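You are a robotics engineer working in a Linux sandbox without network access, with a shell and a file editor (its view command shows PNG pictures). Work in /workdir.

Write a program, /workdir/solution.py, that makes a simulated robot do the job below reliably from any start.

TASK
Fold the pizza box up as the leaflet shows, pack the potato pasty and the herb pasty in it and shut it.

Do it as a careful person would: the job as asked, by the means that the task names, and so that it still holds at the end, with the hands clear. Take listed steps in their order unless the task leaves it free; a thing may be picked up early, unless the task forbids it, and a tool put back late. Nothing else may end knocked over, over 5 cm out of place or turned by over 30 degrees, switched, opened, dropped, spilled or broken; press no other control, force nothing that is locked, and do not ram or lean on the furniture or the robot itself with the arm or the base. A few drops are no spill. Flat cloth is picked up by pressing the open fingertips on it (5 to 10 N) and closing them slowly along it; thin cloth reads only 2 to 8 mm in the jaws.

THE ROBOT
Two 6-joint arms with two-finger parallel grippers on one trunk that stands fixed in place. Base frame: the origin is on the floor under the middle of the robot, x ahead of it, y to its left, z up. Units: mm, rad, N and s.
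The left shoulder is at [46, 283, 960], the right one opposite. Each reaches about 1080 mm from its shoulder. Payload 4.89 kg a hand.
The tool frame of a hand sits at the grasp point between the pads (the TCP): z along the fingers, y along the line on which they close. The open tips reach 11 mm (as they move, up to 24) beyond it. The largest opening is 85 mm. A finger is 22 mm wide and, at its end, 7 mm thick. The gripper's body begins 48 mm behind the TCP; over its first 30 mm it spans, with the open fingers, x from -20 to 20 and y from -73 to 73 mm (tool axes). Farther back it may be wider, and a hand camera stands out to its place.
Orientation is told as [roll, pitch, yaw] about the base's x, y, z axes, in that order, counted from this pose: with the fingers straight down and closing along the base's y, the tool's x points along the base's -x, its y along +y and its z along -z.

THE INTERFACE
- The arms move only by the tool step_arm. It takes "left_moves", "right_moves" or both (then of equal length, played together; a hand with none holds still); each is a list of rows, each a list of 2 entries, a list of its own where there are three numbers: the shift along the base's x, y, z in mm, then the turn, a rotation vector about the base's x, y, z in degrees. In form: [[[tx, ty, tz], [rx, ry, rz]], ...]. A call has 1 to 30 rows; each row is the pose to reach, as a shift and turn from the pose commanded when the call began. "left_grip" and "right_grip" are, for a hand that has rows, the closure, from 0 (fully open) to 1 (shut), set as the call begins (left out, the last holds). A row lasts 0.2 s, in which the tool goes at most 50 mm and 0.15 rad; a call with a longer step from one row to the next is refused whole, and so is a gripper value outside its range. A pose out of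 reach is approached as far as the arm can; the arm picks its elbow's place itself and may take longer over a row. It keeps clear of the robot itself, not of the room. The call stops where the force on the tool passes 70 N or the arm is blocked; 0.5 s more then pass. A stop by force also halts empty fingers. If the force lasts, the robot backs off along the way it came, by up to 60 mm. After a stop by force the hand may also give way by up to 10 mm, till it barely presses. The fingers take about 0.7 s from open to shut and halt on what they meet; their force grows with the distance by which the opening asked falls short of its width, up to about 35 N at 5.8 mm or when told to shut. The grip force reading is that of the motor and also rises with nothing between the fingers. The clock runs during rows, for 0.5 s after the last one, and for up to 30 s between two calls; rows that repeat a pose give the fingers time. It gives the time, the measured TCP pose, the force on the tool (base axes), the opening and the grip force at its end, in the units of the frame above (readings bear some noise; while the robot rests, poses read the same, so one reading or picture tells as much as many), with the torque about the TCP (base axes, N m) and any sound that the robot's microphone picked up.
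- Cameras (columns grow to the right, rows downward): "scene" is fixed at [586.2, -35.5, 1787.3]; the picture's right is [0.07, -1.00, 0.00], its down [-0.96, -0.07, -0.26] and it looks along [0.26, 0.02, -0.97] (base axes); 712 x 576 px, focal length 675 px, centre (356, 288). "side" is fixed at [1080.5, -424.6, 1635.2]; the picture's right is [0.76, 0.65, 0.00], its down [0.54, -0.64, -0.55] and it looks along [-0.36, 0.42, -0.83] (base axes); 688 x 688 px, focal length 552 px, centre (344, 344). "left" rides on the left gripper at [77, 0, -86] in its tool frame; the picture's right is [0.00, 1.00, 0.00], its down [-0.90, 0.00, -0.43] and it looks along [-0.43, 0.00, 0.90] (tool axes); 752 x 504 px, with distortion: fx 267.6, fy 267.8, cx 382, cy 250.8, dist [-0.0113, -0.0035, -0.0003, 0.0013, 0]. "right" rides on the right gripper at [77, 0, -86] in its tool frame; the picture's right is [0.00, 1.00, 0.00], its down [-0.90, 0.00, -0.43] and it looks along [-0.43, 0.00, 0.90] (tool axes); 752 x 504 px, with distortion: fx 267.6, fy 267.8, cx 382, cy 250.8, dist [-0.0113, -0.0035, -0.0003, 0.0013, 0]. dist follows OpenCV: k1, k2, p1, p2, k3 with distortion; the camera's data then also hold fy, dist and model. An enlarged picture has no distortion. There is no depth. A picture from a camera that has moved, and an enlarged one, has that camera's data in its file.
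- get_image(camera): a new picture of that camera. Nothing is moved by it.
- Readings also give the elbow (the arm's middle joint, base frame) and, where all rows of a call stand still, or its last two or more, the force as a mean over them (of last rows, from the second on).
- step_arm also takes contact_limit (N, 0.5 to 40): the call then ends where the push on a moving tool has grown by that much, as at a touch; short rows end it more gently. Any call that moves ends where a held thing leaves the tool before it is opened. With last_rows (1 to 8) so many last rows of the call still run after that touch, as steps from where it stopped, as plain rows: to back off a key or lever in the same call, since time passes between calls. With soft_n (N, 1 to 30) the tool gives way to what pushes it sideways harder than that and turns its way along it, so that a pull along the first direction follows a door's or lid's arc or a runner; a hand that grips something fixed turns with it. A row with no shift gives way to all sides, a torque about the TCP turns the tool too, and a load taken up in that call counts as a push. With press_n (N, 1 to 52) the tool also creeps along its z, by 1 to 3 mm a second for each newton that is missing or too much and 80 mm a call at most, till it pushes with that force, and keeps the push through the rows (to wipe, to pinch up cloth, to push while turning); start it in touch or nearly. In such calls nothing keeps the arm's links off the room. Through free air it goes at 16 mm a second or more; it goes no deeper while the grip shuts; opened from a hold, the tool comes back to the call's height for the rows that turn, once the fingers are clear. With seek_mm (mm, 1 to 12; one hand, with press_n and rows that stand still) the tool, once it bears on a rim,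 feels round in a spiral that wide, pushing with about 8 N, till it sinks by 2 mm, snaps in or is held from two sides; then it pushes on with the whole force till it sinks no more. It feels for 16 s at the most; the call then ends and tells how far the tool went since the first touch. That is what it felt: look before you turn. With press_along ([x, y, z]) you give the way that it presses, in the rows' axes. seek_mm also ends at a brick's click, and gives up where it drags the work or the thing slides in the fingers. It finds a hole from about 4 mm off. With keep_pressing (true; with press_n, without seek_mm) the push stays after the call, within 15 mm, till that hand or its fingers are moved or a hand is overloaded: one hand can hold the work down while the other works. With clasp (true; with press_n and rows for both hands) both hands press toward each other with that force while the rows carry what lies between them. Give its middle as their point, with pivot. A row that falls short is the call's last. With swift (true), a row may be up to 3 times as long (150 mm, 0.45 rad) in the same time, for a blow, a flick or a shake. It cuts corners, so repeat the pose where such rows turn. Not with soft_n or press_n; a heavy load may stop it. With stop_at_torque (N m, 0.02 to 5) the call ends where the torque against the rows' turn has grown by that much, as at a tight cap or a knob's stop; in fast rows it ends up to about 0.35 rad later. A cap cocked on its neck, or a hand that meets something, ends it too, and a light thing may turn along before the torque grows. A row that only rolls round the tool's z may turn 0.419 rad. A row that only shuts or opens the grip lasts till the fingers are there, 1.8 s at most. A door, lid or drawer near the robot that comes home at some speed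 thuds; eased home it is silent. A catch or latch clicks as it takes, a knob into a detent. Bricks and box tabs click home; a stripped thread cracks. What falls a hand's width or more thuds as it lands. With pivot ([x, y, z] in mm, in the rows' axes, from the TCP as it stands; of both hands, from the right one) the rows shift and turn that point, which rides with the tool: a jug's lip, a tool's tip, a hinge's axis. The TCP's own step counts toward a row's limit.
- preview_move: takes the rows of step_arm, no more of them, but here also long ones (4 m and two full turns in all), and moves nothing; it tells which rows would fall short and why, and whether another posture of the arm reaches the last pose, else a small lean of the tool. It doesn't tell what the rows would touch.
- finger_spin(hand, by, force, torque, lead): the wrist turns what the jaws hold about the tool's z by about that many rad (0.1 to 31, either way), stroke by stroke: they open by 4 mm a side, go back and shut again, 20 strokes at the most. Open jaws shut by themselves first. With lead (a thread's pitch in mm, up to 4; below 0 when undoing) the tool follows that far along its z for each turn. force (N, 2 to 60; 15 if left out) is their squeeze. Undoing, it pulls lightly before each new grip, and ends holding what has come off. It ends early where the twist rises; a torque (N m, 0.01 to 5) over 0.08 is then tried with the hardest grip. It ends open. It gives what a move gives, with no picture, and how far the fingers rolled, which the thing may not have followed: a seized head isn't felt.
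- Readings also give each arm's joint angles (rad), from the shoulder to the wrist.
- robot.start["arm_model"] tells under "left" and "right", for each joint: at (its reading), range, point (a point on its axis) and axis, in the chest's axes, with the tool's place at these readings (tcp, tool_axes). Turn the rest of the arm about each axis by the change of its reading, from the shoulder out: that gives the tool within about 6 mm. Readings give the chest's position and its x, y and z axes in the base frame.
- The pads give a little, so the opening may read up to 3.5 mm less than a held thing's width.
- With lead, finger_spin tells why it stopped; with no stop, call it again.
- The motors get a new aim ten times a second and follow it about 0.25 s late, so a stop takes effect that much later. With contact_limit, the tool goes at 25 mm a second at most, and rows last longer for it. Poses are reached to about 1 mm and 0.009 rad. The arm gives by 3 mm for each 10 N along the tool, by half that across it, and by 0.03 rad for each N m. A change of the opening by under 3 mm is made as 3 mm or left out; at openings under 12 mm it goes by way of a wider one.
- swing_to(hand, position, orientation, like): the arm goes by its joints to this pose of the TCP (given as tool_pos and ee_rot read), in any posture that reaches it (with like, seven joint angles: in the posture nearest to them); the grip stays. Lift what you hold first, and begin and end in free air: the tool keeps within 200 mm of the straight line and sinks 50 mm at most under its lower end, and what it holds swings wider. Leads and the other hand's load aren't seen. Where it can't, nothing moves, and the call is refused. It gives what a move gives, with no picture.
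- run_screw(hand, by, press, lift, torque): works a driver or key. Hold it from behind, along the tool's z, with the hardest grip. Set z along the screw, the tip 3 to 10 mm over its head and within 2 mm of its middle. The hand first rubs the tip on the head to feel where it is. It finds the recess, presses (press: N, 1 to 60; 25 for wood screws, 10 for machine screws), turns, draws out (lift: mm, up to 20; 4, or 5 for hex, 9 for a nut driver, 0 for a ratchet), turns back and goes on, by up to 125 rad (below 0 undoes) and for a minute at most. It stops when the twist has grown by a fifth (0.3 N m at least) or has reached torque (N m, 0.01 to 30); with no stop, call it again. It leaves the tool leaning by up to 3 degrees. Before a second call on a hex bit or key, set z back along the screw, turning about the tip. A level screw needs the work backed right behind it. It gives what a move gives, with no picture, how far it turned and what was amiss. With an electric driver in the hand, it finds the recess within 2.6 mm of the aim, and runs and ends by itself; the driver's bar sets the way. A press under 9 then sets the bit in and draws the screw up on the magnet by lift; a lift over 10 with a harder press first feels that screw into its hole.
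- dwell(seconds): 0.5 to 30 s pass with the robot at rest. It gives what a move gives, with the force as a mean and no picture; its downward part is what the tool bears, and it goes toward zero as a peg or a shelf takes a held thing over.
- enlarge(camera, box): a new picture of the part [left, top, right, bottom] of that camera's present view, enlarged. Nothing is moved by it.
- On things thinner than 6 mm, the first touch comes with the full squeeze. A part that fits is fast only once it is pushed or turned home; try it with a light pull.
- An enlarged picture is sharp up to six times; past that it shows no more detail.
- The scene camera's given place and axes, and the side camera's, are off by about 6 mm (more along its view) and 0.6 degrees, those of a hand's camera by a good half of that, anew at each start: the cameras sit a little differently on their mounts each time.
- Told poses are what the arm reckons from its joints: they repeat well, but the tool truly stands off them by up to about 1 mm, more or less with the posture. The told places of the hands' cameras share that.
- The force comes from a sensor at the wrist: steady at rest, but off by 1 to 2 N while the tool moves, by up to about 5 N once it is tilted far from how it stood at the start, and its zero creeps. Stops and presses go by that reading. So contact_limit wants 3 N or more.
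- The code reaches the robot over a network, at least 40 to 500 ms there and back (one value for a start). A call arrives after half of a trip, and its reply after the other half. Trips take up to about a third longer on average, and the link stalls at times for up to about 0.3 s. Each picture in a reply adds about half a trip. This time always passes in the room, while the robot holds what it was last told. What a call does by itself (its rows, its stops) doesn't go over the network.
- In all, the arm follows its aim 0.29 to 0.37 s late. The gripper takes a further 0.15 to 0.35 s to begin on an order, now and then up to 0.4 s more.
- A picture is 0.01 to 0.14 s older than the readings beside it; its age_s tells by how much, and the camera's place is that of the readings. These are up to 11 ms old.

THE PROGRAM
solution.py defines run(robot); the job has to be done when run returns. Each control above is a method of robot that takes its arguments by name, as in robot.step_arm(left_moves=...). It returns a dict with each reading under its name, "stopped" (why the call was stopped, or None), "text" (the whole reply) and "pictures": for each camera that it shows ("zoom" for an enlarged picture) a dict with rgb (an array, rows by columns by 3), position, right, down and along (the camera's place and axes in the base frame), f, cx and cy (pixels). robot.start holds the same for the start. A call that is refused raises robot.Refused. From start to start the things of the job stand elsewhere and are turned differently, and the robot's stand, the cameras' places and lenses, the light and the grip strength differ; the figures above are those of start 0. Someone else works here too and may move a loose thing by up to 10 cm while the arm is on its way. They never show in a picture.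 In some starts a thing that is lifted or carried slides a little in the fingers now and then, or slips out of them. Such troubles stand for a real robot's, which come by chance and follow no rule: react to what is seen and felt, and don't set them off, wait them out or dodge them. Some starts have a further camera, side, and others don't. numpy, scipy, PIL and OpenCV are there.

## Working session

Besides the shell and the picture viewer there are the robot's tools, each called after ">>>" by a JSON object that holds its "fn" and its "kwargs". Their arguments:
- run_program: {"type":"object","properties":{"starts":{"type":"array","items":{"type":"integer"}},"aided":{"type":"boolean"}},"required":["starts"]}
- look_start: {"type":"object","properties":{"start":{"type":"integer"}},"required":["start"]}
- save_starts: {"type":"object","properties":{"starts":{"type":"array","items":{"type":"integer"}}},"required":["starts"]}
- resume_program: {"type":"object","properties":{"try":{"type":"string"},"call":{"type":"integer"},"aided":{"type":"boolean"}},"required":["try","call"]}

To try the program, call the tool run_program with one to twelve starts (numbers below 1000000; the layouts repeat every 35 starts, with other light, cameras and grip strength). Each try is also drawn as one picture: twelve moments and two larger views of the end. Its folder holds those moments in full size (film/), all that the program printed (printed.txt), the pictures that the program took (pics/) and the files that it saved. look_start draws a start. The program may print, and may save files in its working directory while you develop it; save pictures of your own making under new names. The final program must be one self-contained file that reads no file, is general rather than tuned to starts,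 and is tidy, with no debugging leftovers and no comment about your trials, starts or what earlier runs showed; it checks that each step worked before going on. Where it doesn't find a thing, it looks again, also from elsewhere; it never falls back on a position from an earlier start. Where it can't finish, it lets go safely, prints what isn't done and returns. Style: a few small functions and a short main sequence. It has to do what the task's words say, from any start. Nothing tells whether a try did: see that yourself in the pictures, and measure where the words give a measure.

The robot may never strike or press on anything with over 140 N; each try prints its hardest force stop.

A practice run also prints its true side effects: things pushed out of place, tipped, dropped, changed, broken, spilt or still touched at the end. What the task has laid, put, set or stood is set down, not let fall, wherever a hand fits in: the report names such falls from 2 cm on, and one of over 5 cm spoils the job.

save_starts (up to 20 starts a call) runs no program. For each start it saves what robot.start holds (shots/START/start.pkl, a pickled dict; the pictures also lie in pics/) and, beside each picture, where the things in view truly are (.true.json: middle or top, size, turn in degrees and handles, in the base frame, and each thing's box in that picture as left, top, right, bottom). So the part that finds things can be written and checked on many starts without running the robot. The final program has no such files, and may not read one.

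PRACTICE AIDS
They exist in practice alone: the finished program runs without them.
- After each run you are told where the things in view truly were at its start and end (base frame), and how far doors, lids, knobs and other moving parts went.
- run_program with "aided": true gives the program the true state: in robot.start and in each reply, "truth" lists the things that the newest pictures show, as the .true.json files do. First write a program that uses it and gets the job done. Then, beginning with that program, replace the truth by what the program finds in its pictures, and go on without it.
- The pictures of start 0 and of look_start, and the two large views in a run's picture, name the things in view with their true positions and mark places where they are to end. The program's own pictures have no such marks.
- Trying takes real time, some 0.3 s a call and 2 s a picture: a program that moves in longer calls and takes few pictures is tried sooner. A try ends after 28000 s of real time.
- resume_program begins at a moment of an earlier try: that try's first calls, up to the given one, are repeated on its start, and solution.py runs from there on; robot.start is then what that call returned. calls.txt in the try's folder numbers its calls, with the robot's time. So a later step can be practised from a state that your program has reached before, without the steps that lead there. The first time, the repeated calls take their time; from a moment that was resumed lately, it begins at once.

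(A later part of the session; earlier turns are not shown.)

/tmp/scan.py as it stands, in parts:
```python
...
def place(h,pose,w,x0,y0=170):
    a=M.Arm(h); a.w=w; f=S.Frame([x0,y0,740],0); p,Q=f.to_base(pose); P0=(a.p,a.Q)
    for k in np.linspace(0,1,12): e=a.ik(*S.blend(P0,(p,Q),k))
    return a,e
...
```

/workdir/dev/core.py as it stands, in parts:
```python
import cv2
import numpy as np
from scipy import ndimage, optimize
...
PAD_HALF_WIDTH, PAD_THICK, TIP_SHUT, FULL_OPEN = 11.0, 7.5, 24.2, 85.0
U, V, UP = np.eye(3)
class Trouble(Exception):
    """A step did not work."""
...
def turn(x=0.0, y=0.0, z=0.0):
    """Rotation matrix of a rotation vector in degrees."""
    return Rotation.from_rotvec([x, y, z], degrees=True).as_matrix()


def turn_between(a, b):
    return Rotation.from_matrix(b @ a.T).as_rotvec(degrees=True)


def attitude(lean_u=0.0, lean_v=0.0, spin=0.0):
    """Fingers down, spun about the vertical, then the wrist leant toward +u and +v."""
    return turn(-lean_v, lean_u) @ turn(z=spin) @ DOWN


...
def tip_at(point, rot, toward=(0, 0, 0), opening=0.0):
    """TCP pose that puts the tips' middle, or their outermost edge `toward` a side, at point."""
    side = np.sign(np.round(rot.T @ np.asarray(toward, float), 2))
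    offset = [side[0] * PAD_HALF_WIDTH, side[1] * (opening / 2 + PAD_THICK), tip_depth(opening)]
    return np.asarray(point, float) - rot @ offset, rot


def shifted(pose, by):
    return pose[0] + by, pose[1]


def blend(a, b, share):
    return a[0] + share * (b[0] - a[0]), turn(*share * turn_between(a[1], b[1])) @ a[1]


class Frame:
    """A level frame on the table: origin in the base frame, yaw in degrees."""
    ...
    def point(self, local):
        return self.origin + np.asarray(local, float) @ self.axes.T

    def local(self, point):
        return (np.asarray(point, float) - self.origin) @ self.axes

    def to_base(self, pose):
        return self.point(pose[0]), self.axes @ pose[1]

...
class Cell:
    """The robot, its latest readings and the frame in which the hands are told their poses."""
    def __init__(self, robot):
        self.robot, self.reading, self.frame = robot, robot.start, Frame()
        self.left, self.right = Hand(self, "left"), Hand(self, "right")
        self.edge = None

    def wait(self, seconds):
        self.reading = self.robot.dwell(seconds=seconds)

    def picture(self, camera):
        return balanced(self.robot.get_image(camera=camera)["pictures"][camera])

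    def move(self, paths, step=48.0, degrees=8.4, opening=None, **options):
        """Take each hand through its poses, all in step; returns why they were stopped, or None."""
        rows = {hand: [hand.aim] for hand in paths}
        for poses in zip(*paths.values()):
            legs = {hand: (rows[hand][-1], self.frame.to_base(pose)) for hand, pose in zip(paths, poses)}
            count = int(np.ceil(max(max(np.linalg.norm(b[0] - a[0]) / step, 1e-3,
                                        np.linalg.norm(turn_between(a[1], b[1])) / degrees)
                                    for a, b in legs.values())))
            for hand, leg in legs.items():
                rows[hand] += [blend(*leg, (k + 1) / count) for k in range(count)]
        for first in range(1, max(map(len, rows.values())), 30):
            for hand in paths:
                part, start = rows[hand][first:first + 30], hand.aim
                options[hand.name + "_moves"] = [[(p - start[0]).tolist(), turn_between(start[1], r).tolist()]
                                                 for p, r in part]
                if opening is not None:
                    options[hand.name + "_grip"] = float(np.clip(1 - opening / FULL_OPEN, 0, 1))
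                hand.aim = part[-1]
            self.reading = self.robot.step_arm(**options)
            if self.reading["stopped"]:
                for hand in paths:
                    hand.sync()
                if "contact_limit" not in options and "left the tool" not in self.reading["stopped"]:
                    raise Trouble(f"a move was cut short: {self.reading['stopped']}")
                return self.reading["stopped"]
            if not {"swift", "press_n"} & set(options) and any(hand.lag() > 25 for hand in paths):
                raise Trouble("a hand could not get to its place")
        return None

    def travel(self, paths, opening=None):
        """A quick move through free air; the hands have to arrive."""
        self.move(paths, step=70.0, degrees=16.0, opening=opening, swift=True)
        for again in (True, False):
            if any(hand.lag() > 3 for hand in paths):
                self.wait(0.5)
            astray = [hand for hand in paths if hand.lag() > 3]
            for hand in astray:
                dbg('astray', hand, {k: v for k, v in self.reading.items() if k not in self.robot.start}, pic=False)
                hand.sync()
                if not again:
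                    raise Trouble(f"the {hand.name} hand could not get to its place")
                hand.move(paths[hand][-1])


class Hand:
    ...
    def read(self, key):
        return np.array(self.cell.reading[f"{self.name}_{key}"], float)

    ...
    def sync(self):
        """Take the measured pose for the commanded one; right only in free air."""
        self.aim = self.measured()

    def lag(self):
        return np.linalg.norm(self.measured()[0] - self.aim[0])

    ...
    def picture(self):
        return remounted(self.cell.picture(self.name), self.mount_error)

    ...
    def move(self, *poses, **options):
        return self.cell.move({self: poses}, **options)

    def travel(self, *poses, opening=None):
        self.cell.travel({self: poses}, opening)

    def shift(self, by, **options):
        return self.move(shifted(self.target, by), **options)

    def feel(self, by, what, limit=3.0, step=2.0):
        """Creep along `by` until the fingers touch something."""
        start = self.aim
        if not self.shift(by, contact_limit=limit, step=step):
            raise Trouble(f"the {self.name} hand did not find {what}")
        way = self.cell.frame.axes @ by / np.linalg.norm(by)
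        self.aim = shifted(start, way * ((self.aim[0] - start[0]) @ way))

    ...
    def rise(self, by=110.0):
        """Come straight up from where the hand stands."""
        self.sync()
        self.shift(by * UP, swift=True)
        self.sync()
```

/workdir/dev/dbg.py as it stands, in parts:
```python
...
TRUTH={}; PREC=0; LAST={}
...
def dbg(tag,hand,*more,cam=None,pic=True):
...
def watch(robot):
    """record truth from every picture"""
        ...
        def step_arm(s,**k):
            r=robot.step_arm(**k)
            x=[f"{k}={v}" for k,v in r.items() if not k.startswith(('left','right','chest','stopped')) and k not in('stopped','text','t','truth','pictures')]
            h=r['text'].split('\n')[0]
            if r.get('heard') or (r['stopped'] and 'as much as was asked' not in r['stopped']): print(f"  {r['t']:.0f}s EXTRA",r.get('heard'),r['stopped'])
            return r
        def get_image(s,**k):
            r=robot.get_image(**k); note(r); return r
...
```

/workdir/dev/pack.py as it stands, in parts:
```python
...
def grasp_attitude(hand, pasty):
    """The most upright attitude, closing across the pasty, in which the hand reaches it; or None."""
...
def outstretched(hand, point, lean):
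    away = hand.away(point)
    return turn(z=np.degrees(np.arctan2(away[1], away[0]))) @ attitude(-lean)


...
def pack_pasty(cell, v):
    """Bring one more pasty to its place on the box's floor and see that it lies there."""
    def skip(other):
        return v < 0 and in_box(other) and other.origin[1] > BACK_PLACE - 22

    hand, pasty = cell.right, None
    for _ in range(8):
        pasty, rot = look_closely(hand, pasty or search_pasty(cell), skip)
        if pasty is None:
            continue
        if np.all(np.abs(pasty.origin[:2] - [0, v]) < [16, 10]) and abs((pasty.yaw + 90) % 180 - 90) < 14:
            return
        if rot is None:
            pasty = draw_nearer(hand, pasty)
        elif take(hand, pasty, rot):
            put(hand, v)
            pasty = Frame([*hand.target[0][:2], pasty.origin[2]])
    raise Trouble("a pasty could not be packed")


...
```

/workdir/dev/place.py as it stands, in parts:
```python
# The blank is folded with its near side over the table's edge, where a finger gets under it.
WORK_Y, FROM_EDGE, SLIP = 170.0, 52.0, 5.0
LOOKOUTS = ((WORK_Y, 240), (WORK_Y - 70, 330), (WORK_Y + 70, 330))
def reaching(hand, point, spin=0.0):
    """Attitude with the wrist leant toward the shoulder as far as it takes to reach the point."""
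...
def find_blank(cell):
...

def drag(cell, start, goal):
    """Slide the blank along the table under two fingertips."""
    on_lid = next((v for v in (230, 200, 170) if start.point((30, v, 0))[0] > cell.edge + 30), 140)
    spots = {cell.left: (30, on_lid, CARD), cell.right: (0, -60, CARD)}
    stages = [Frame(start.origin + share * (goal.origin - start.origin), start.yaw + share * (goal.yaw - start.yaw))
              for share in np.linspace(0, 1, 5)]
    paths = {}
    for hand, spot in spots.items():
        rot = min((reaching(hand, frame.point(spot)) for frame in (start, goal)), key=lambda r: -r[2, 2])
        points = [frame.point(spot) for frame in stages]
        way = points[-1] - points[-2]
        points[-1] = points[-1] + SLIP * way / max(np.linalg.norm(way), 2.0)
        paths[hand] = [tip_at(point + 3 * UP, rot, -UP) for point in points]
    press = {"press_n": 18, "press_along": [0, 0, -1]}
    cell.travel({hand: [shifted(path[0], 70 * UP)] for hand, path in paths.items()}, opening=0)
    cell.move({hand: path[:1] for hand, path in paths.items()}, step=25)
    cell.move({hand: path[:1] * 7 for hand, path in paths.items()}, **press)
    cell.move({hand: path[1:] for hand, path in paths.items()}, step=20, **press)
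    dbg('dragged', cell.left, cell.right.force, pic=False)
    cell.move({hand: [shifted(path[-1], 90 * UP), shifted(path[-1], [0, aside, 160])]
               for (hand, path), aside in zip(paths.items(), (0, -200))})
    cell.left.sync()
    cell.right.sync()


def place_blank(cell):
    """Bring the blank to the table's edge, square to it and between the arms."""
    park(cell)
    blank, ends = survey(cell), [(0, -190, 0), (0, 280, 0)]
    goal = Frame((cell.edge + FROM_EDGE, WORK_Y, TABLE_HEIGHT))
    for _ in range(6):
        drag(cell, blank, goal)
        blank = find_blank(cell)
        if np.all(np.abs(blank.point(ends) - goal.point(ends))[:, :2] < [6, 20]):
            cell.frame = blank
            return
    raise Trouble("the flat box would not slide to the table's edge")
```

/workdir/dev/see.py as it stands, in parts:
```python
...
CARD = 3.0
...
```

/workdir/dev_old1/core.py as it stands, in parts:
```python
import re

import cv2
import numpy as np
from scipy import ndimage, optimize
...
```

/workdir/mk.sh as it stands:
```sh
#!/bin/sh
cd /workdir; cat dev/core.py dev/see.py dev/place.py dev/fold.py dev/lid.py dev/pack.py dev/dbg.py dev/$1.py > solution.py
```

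```bash
cd /workdir
python3 - <<'E'
s=open('dev/core.py').read()
s=s.replace("import cv2\n","import re\n\nimport cv2\n",1)
a=s.index("    def move(self, paths"); b=s.index("    def travel(self, paths")
s=s[:a]+'''    def move(self, paths, step=48.0, degrees=8.4, opening=None, carrying=False, **options):
        """Take each hand through its poses, all in step; returns why they were stopped, or None."""
        rows = {hand: [hand.target] for hand in paths}
        for poses in zip(*paths.values()):
            legs = {hand: (rows[hand][-1], pose) for hand, pose in zip(paths, poses)}
            count = int(np.ceil(max(max(np.linalg.norm(b[0] - a[0]) / step, 1e-3,
                                        np.linalg.norm(turn_between(a[1], b[1])) / degrees)
                                    for a, b in legs.values())))
            for hand, leg in legs.items():
                rows[hand] += [blend(*leg, (k + 1) / count) for k in range(count)]
        for first in range(1, max(map(len, rows.values())), 30):
            stopped = self.step({hand: rows[hand][first:first + 30] for hand in paths}, opening, options)
            if "left the tool" in stopped and not carrying:
                row = re.search(r"row (\\d+)", stopped)
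                rest = {hand: rows[hand][first + (int(row[1]) - 1 if row else 0):] for hand in paths}
                return self.move(rest, step, degrees, opening, **options)
            if stopped and ("contact_limit" in options or "left the tool" in stopped):
                return stopped
            if stopped:
                raise Trouble(f"a move was cut short: {stopped}")
            if not {"swift", "press_n"} & set(options) and any(hand.lag() > 25 for hand in paths):
                raise Trouble("a hand could not get to its place")
        return None

    def step(self, rows, opening, options):
        """One call of step_arm."""
        order = dict(options)
        for hand, poses in rows.items():
            (start, start_rot), poses = hand.aim, [self.frame.to_base(pose) for pose in poses]
            order[hand.name + "_moves"] = [[(p - start).tolist(), turn_between(start_rot, r).tolist()] for p, r in poses]
            if opening is not None:
                order[hand.name + "_grip"] = float(np.clip(1 - opening / FULL_OPEN, 0, 1))
            hand.aim = poses[-1]
        self.reading = self.robot.step_arm(**order)
        self.clicks += str(self.reading.get("heard")).count("click")
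        if self.reading["stopped"]:
            for hand in rows:
                hand.sync()
        return self.reading["stopped"] or ""

'''+s[b:]
s=s.replace("        self.edge = None\n","        self.edge, self.clicks = None, 0\n")
open('dev/core.py','w').write(s)

s=open('dev/place.py').read()
a=s.index("def drag("); b=s.index("    press = {")
s=s[:a]+'''def drag(cell, start, goal):
    """Slide the blank under two fingertips. It turns only while it travels, so a short way gets a detour."""
    on_lid = next((v for v in (230, 200, 170) if start.point((30, v, 0))[0] > cell.edge + 30), 140)
    spots, way = {cell.left: (30, on_lid, CARD), cell.right: (0, -60, CARD)}, goal.origin - start.origin
    detour = max(0.0, 60 - np.linalg.norm(way) / 3) * V
    stages = [Frame(start.origin + share * way + (1 - abs(2 * share - 1)) * detour,
                    start.yaw + share * (goal.yaw - start.yaw)) for share in np.linspace(0, 1, 7)]
    paths = {}
    for hand, spot in spots.items():
        points = [frame.point(spot) for frame in stages]
        rot = min((reaching(hand, point) for point in points), key=lambda r: -r[2, 2])
        paths[hand] = [tip_at(point + 3 * UP, rot, -UP) for point in points]
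'''+s[b:]
s=s.replace("WORK_Y, FROM_EDGE, SLIP = 170.0, 52.0, 5.0","WORK_Y, FROM_EDGE = 170.0, 52.0")
s=s.replace('''    for _ in range(6):
        drag(cell, blank, goal)
        blank = find_blank(cell)
        if np.all(np.abs(blank.point(ends) - goal.point(ends))[:, :2] < [6, 20]):
''','''    for _ in range(8):
        drag(cell, blank, Frame(goal.origin - 5 * U))
        blank = find_blank(cell)
        misses = blank.point(ends) - goal.point(ends)
        if np.all(np.abs(misses[:, :2] + [2, 0]) < [[7, 20], [12, 20]]):
''')
s=s.replace("step=20, **press)","step=24, **press)")
open('dev/place.py','w').write(s)
E
cat > dev/t10.py <<'E'
import json
LOG=[]
def shot(cell,tag):
    r=cell.robot.get_image(camera='right'); LOG.append((tag,{n:TRUTH[n] for n in('potato pasty','herb pasty') if n in TRUTH}))
    json.dump(LOG,open('log.json','w'))
def overview(hand, point):
    away = hand.away(point)
    lean = np.degrees(np.arcsin(np.clip((np.linalg.norm(away) - 830) / 300, 0, 0.6)))
    back = max(0.0, np.linalg.norm(away) - 1000) * away / np.linalg.norm(away)
    return point * [1, 1, 0] - back + 170 * UP, outstretched(hand, point, lean) @ turn(z=90)
def main(robot):
    cell=Cell(watch(robot)); x0=TRUTH['pizza box']['centre'][0]
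    var={852:'skew51',828:'full',779:'land25',802:'land10',750:'minus3',843:'skewsoft',731:'minus5',793:'none'}[int(x0)]
    print('VARIANT',var)
    place_blank(cell); hand=cell.right
    cell.left.travel(((-100,300,260),attitude()))
    hand.travel(((-40, -380, 260), attitude()),opening=85); cell.picture('scene')
    P=[Frame(cell.frame.local(TRUTH[n]['centre']),TRUTH[n]['yaw']-cell.frame.yaw) for n in('potato pasty','herb pasty')]
    P.sort(key=lambda p:-np.linalg.norm(hand.away(p.origin)))
    for p in P:
        hand.travel(overview(hand,p.origin+[8,-10,0])); shot(cell,'over')
        rot=grasp_attitude(hand,p); print('r',np.linalg.norm(hand.away(p.origin)).round(),'lean',rot is not None and np.degrees(np.arccos(-rot[2,2])).round())
        if rot is None: continue
        at=lambda h,rot=rot:tip_at(p.origin*[1,1,0]+h*UP,rot,-UP,76)
        hand.travel(at(90),opening=76); shot(cell,'h90')
        hand.move(at(50)); shot(cell,'h50')
        hand.move(shifted(at(50,turn(z=14)@rot),[4,6,0])); shot(cell,'h50off')
        hand.move(at(90))
    if var.startswith('skew'): rot=turn(z=25)@rot
    if var.startswith('land'):
        hand.move(shifted(at(42),38*rot[:,1])); hand.feel(-30*UP,'x',step=5 if var=='land25' else 2); dbg('landed',hand,pic=False)
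    elif var!='none':
        hand.move(at(50,rot)); hand.move(at(23,rot),step=10)
        for o in {'skew51':[51],'full':[0],'minus3':[48.5],'minus5':[46],'skewsoft':np.arange(62,48,-1.5)}[var]:
            hand.move(*[hand.target]*3,opening=o); dbg('grip',hand,o,hand.read('grasp_force'),pic=False)
            if hand.read('grasp_force')>3: break
            hand.move(hand.target,opening=o+5)
        hand.shift(15*UP,step=5); cell.wait(6); shot(cell,'held'); dbg('held',hand,hand.read('grasp_force'),pic=False); hand.shift(-14*UP,step=5)
        hand.move(hand.target,opening=76)
    hand.rise(); shot(cell,'after')
E
./mk.sh t10
```

```text
(no output)
```

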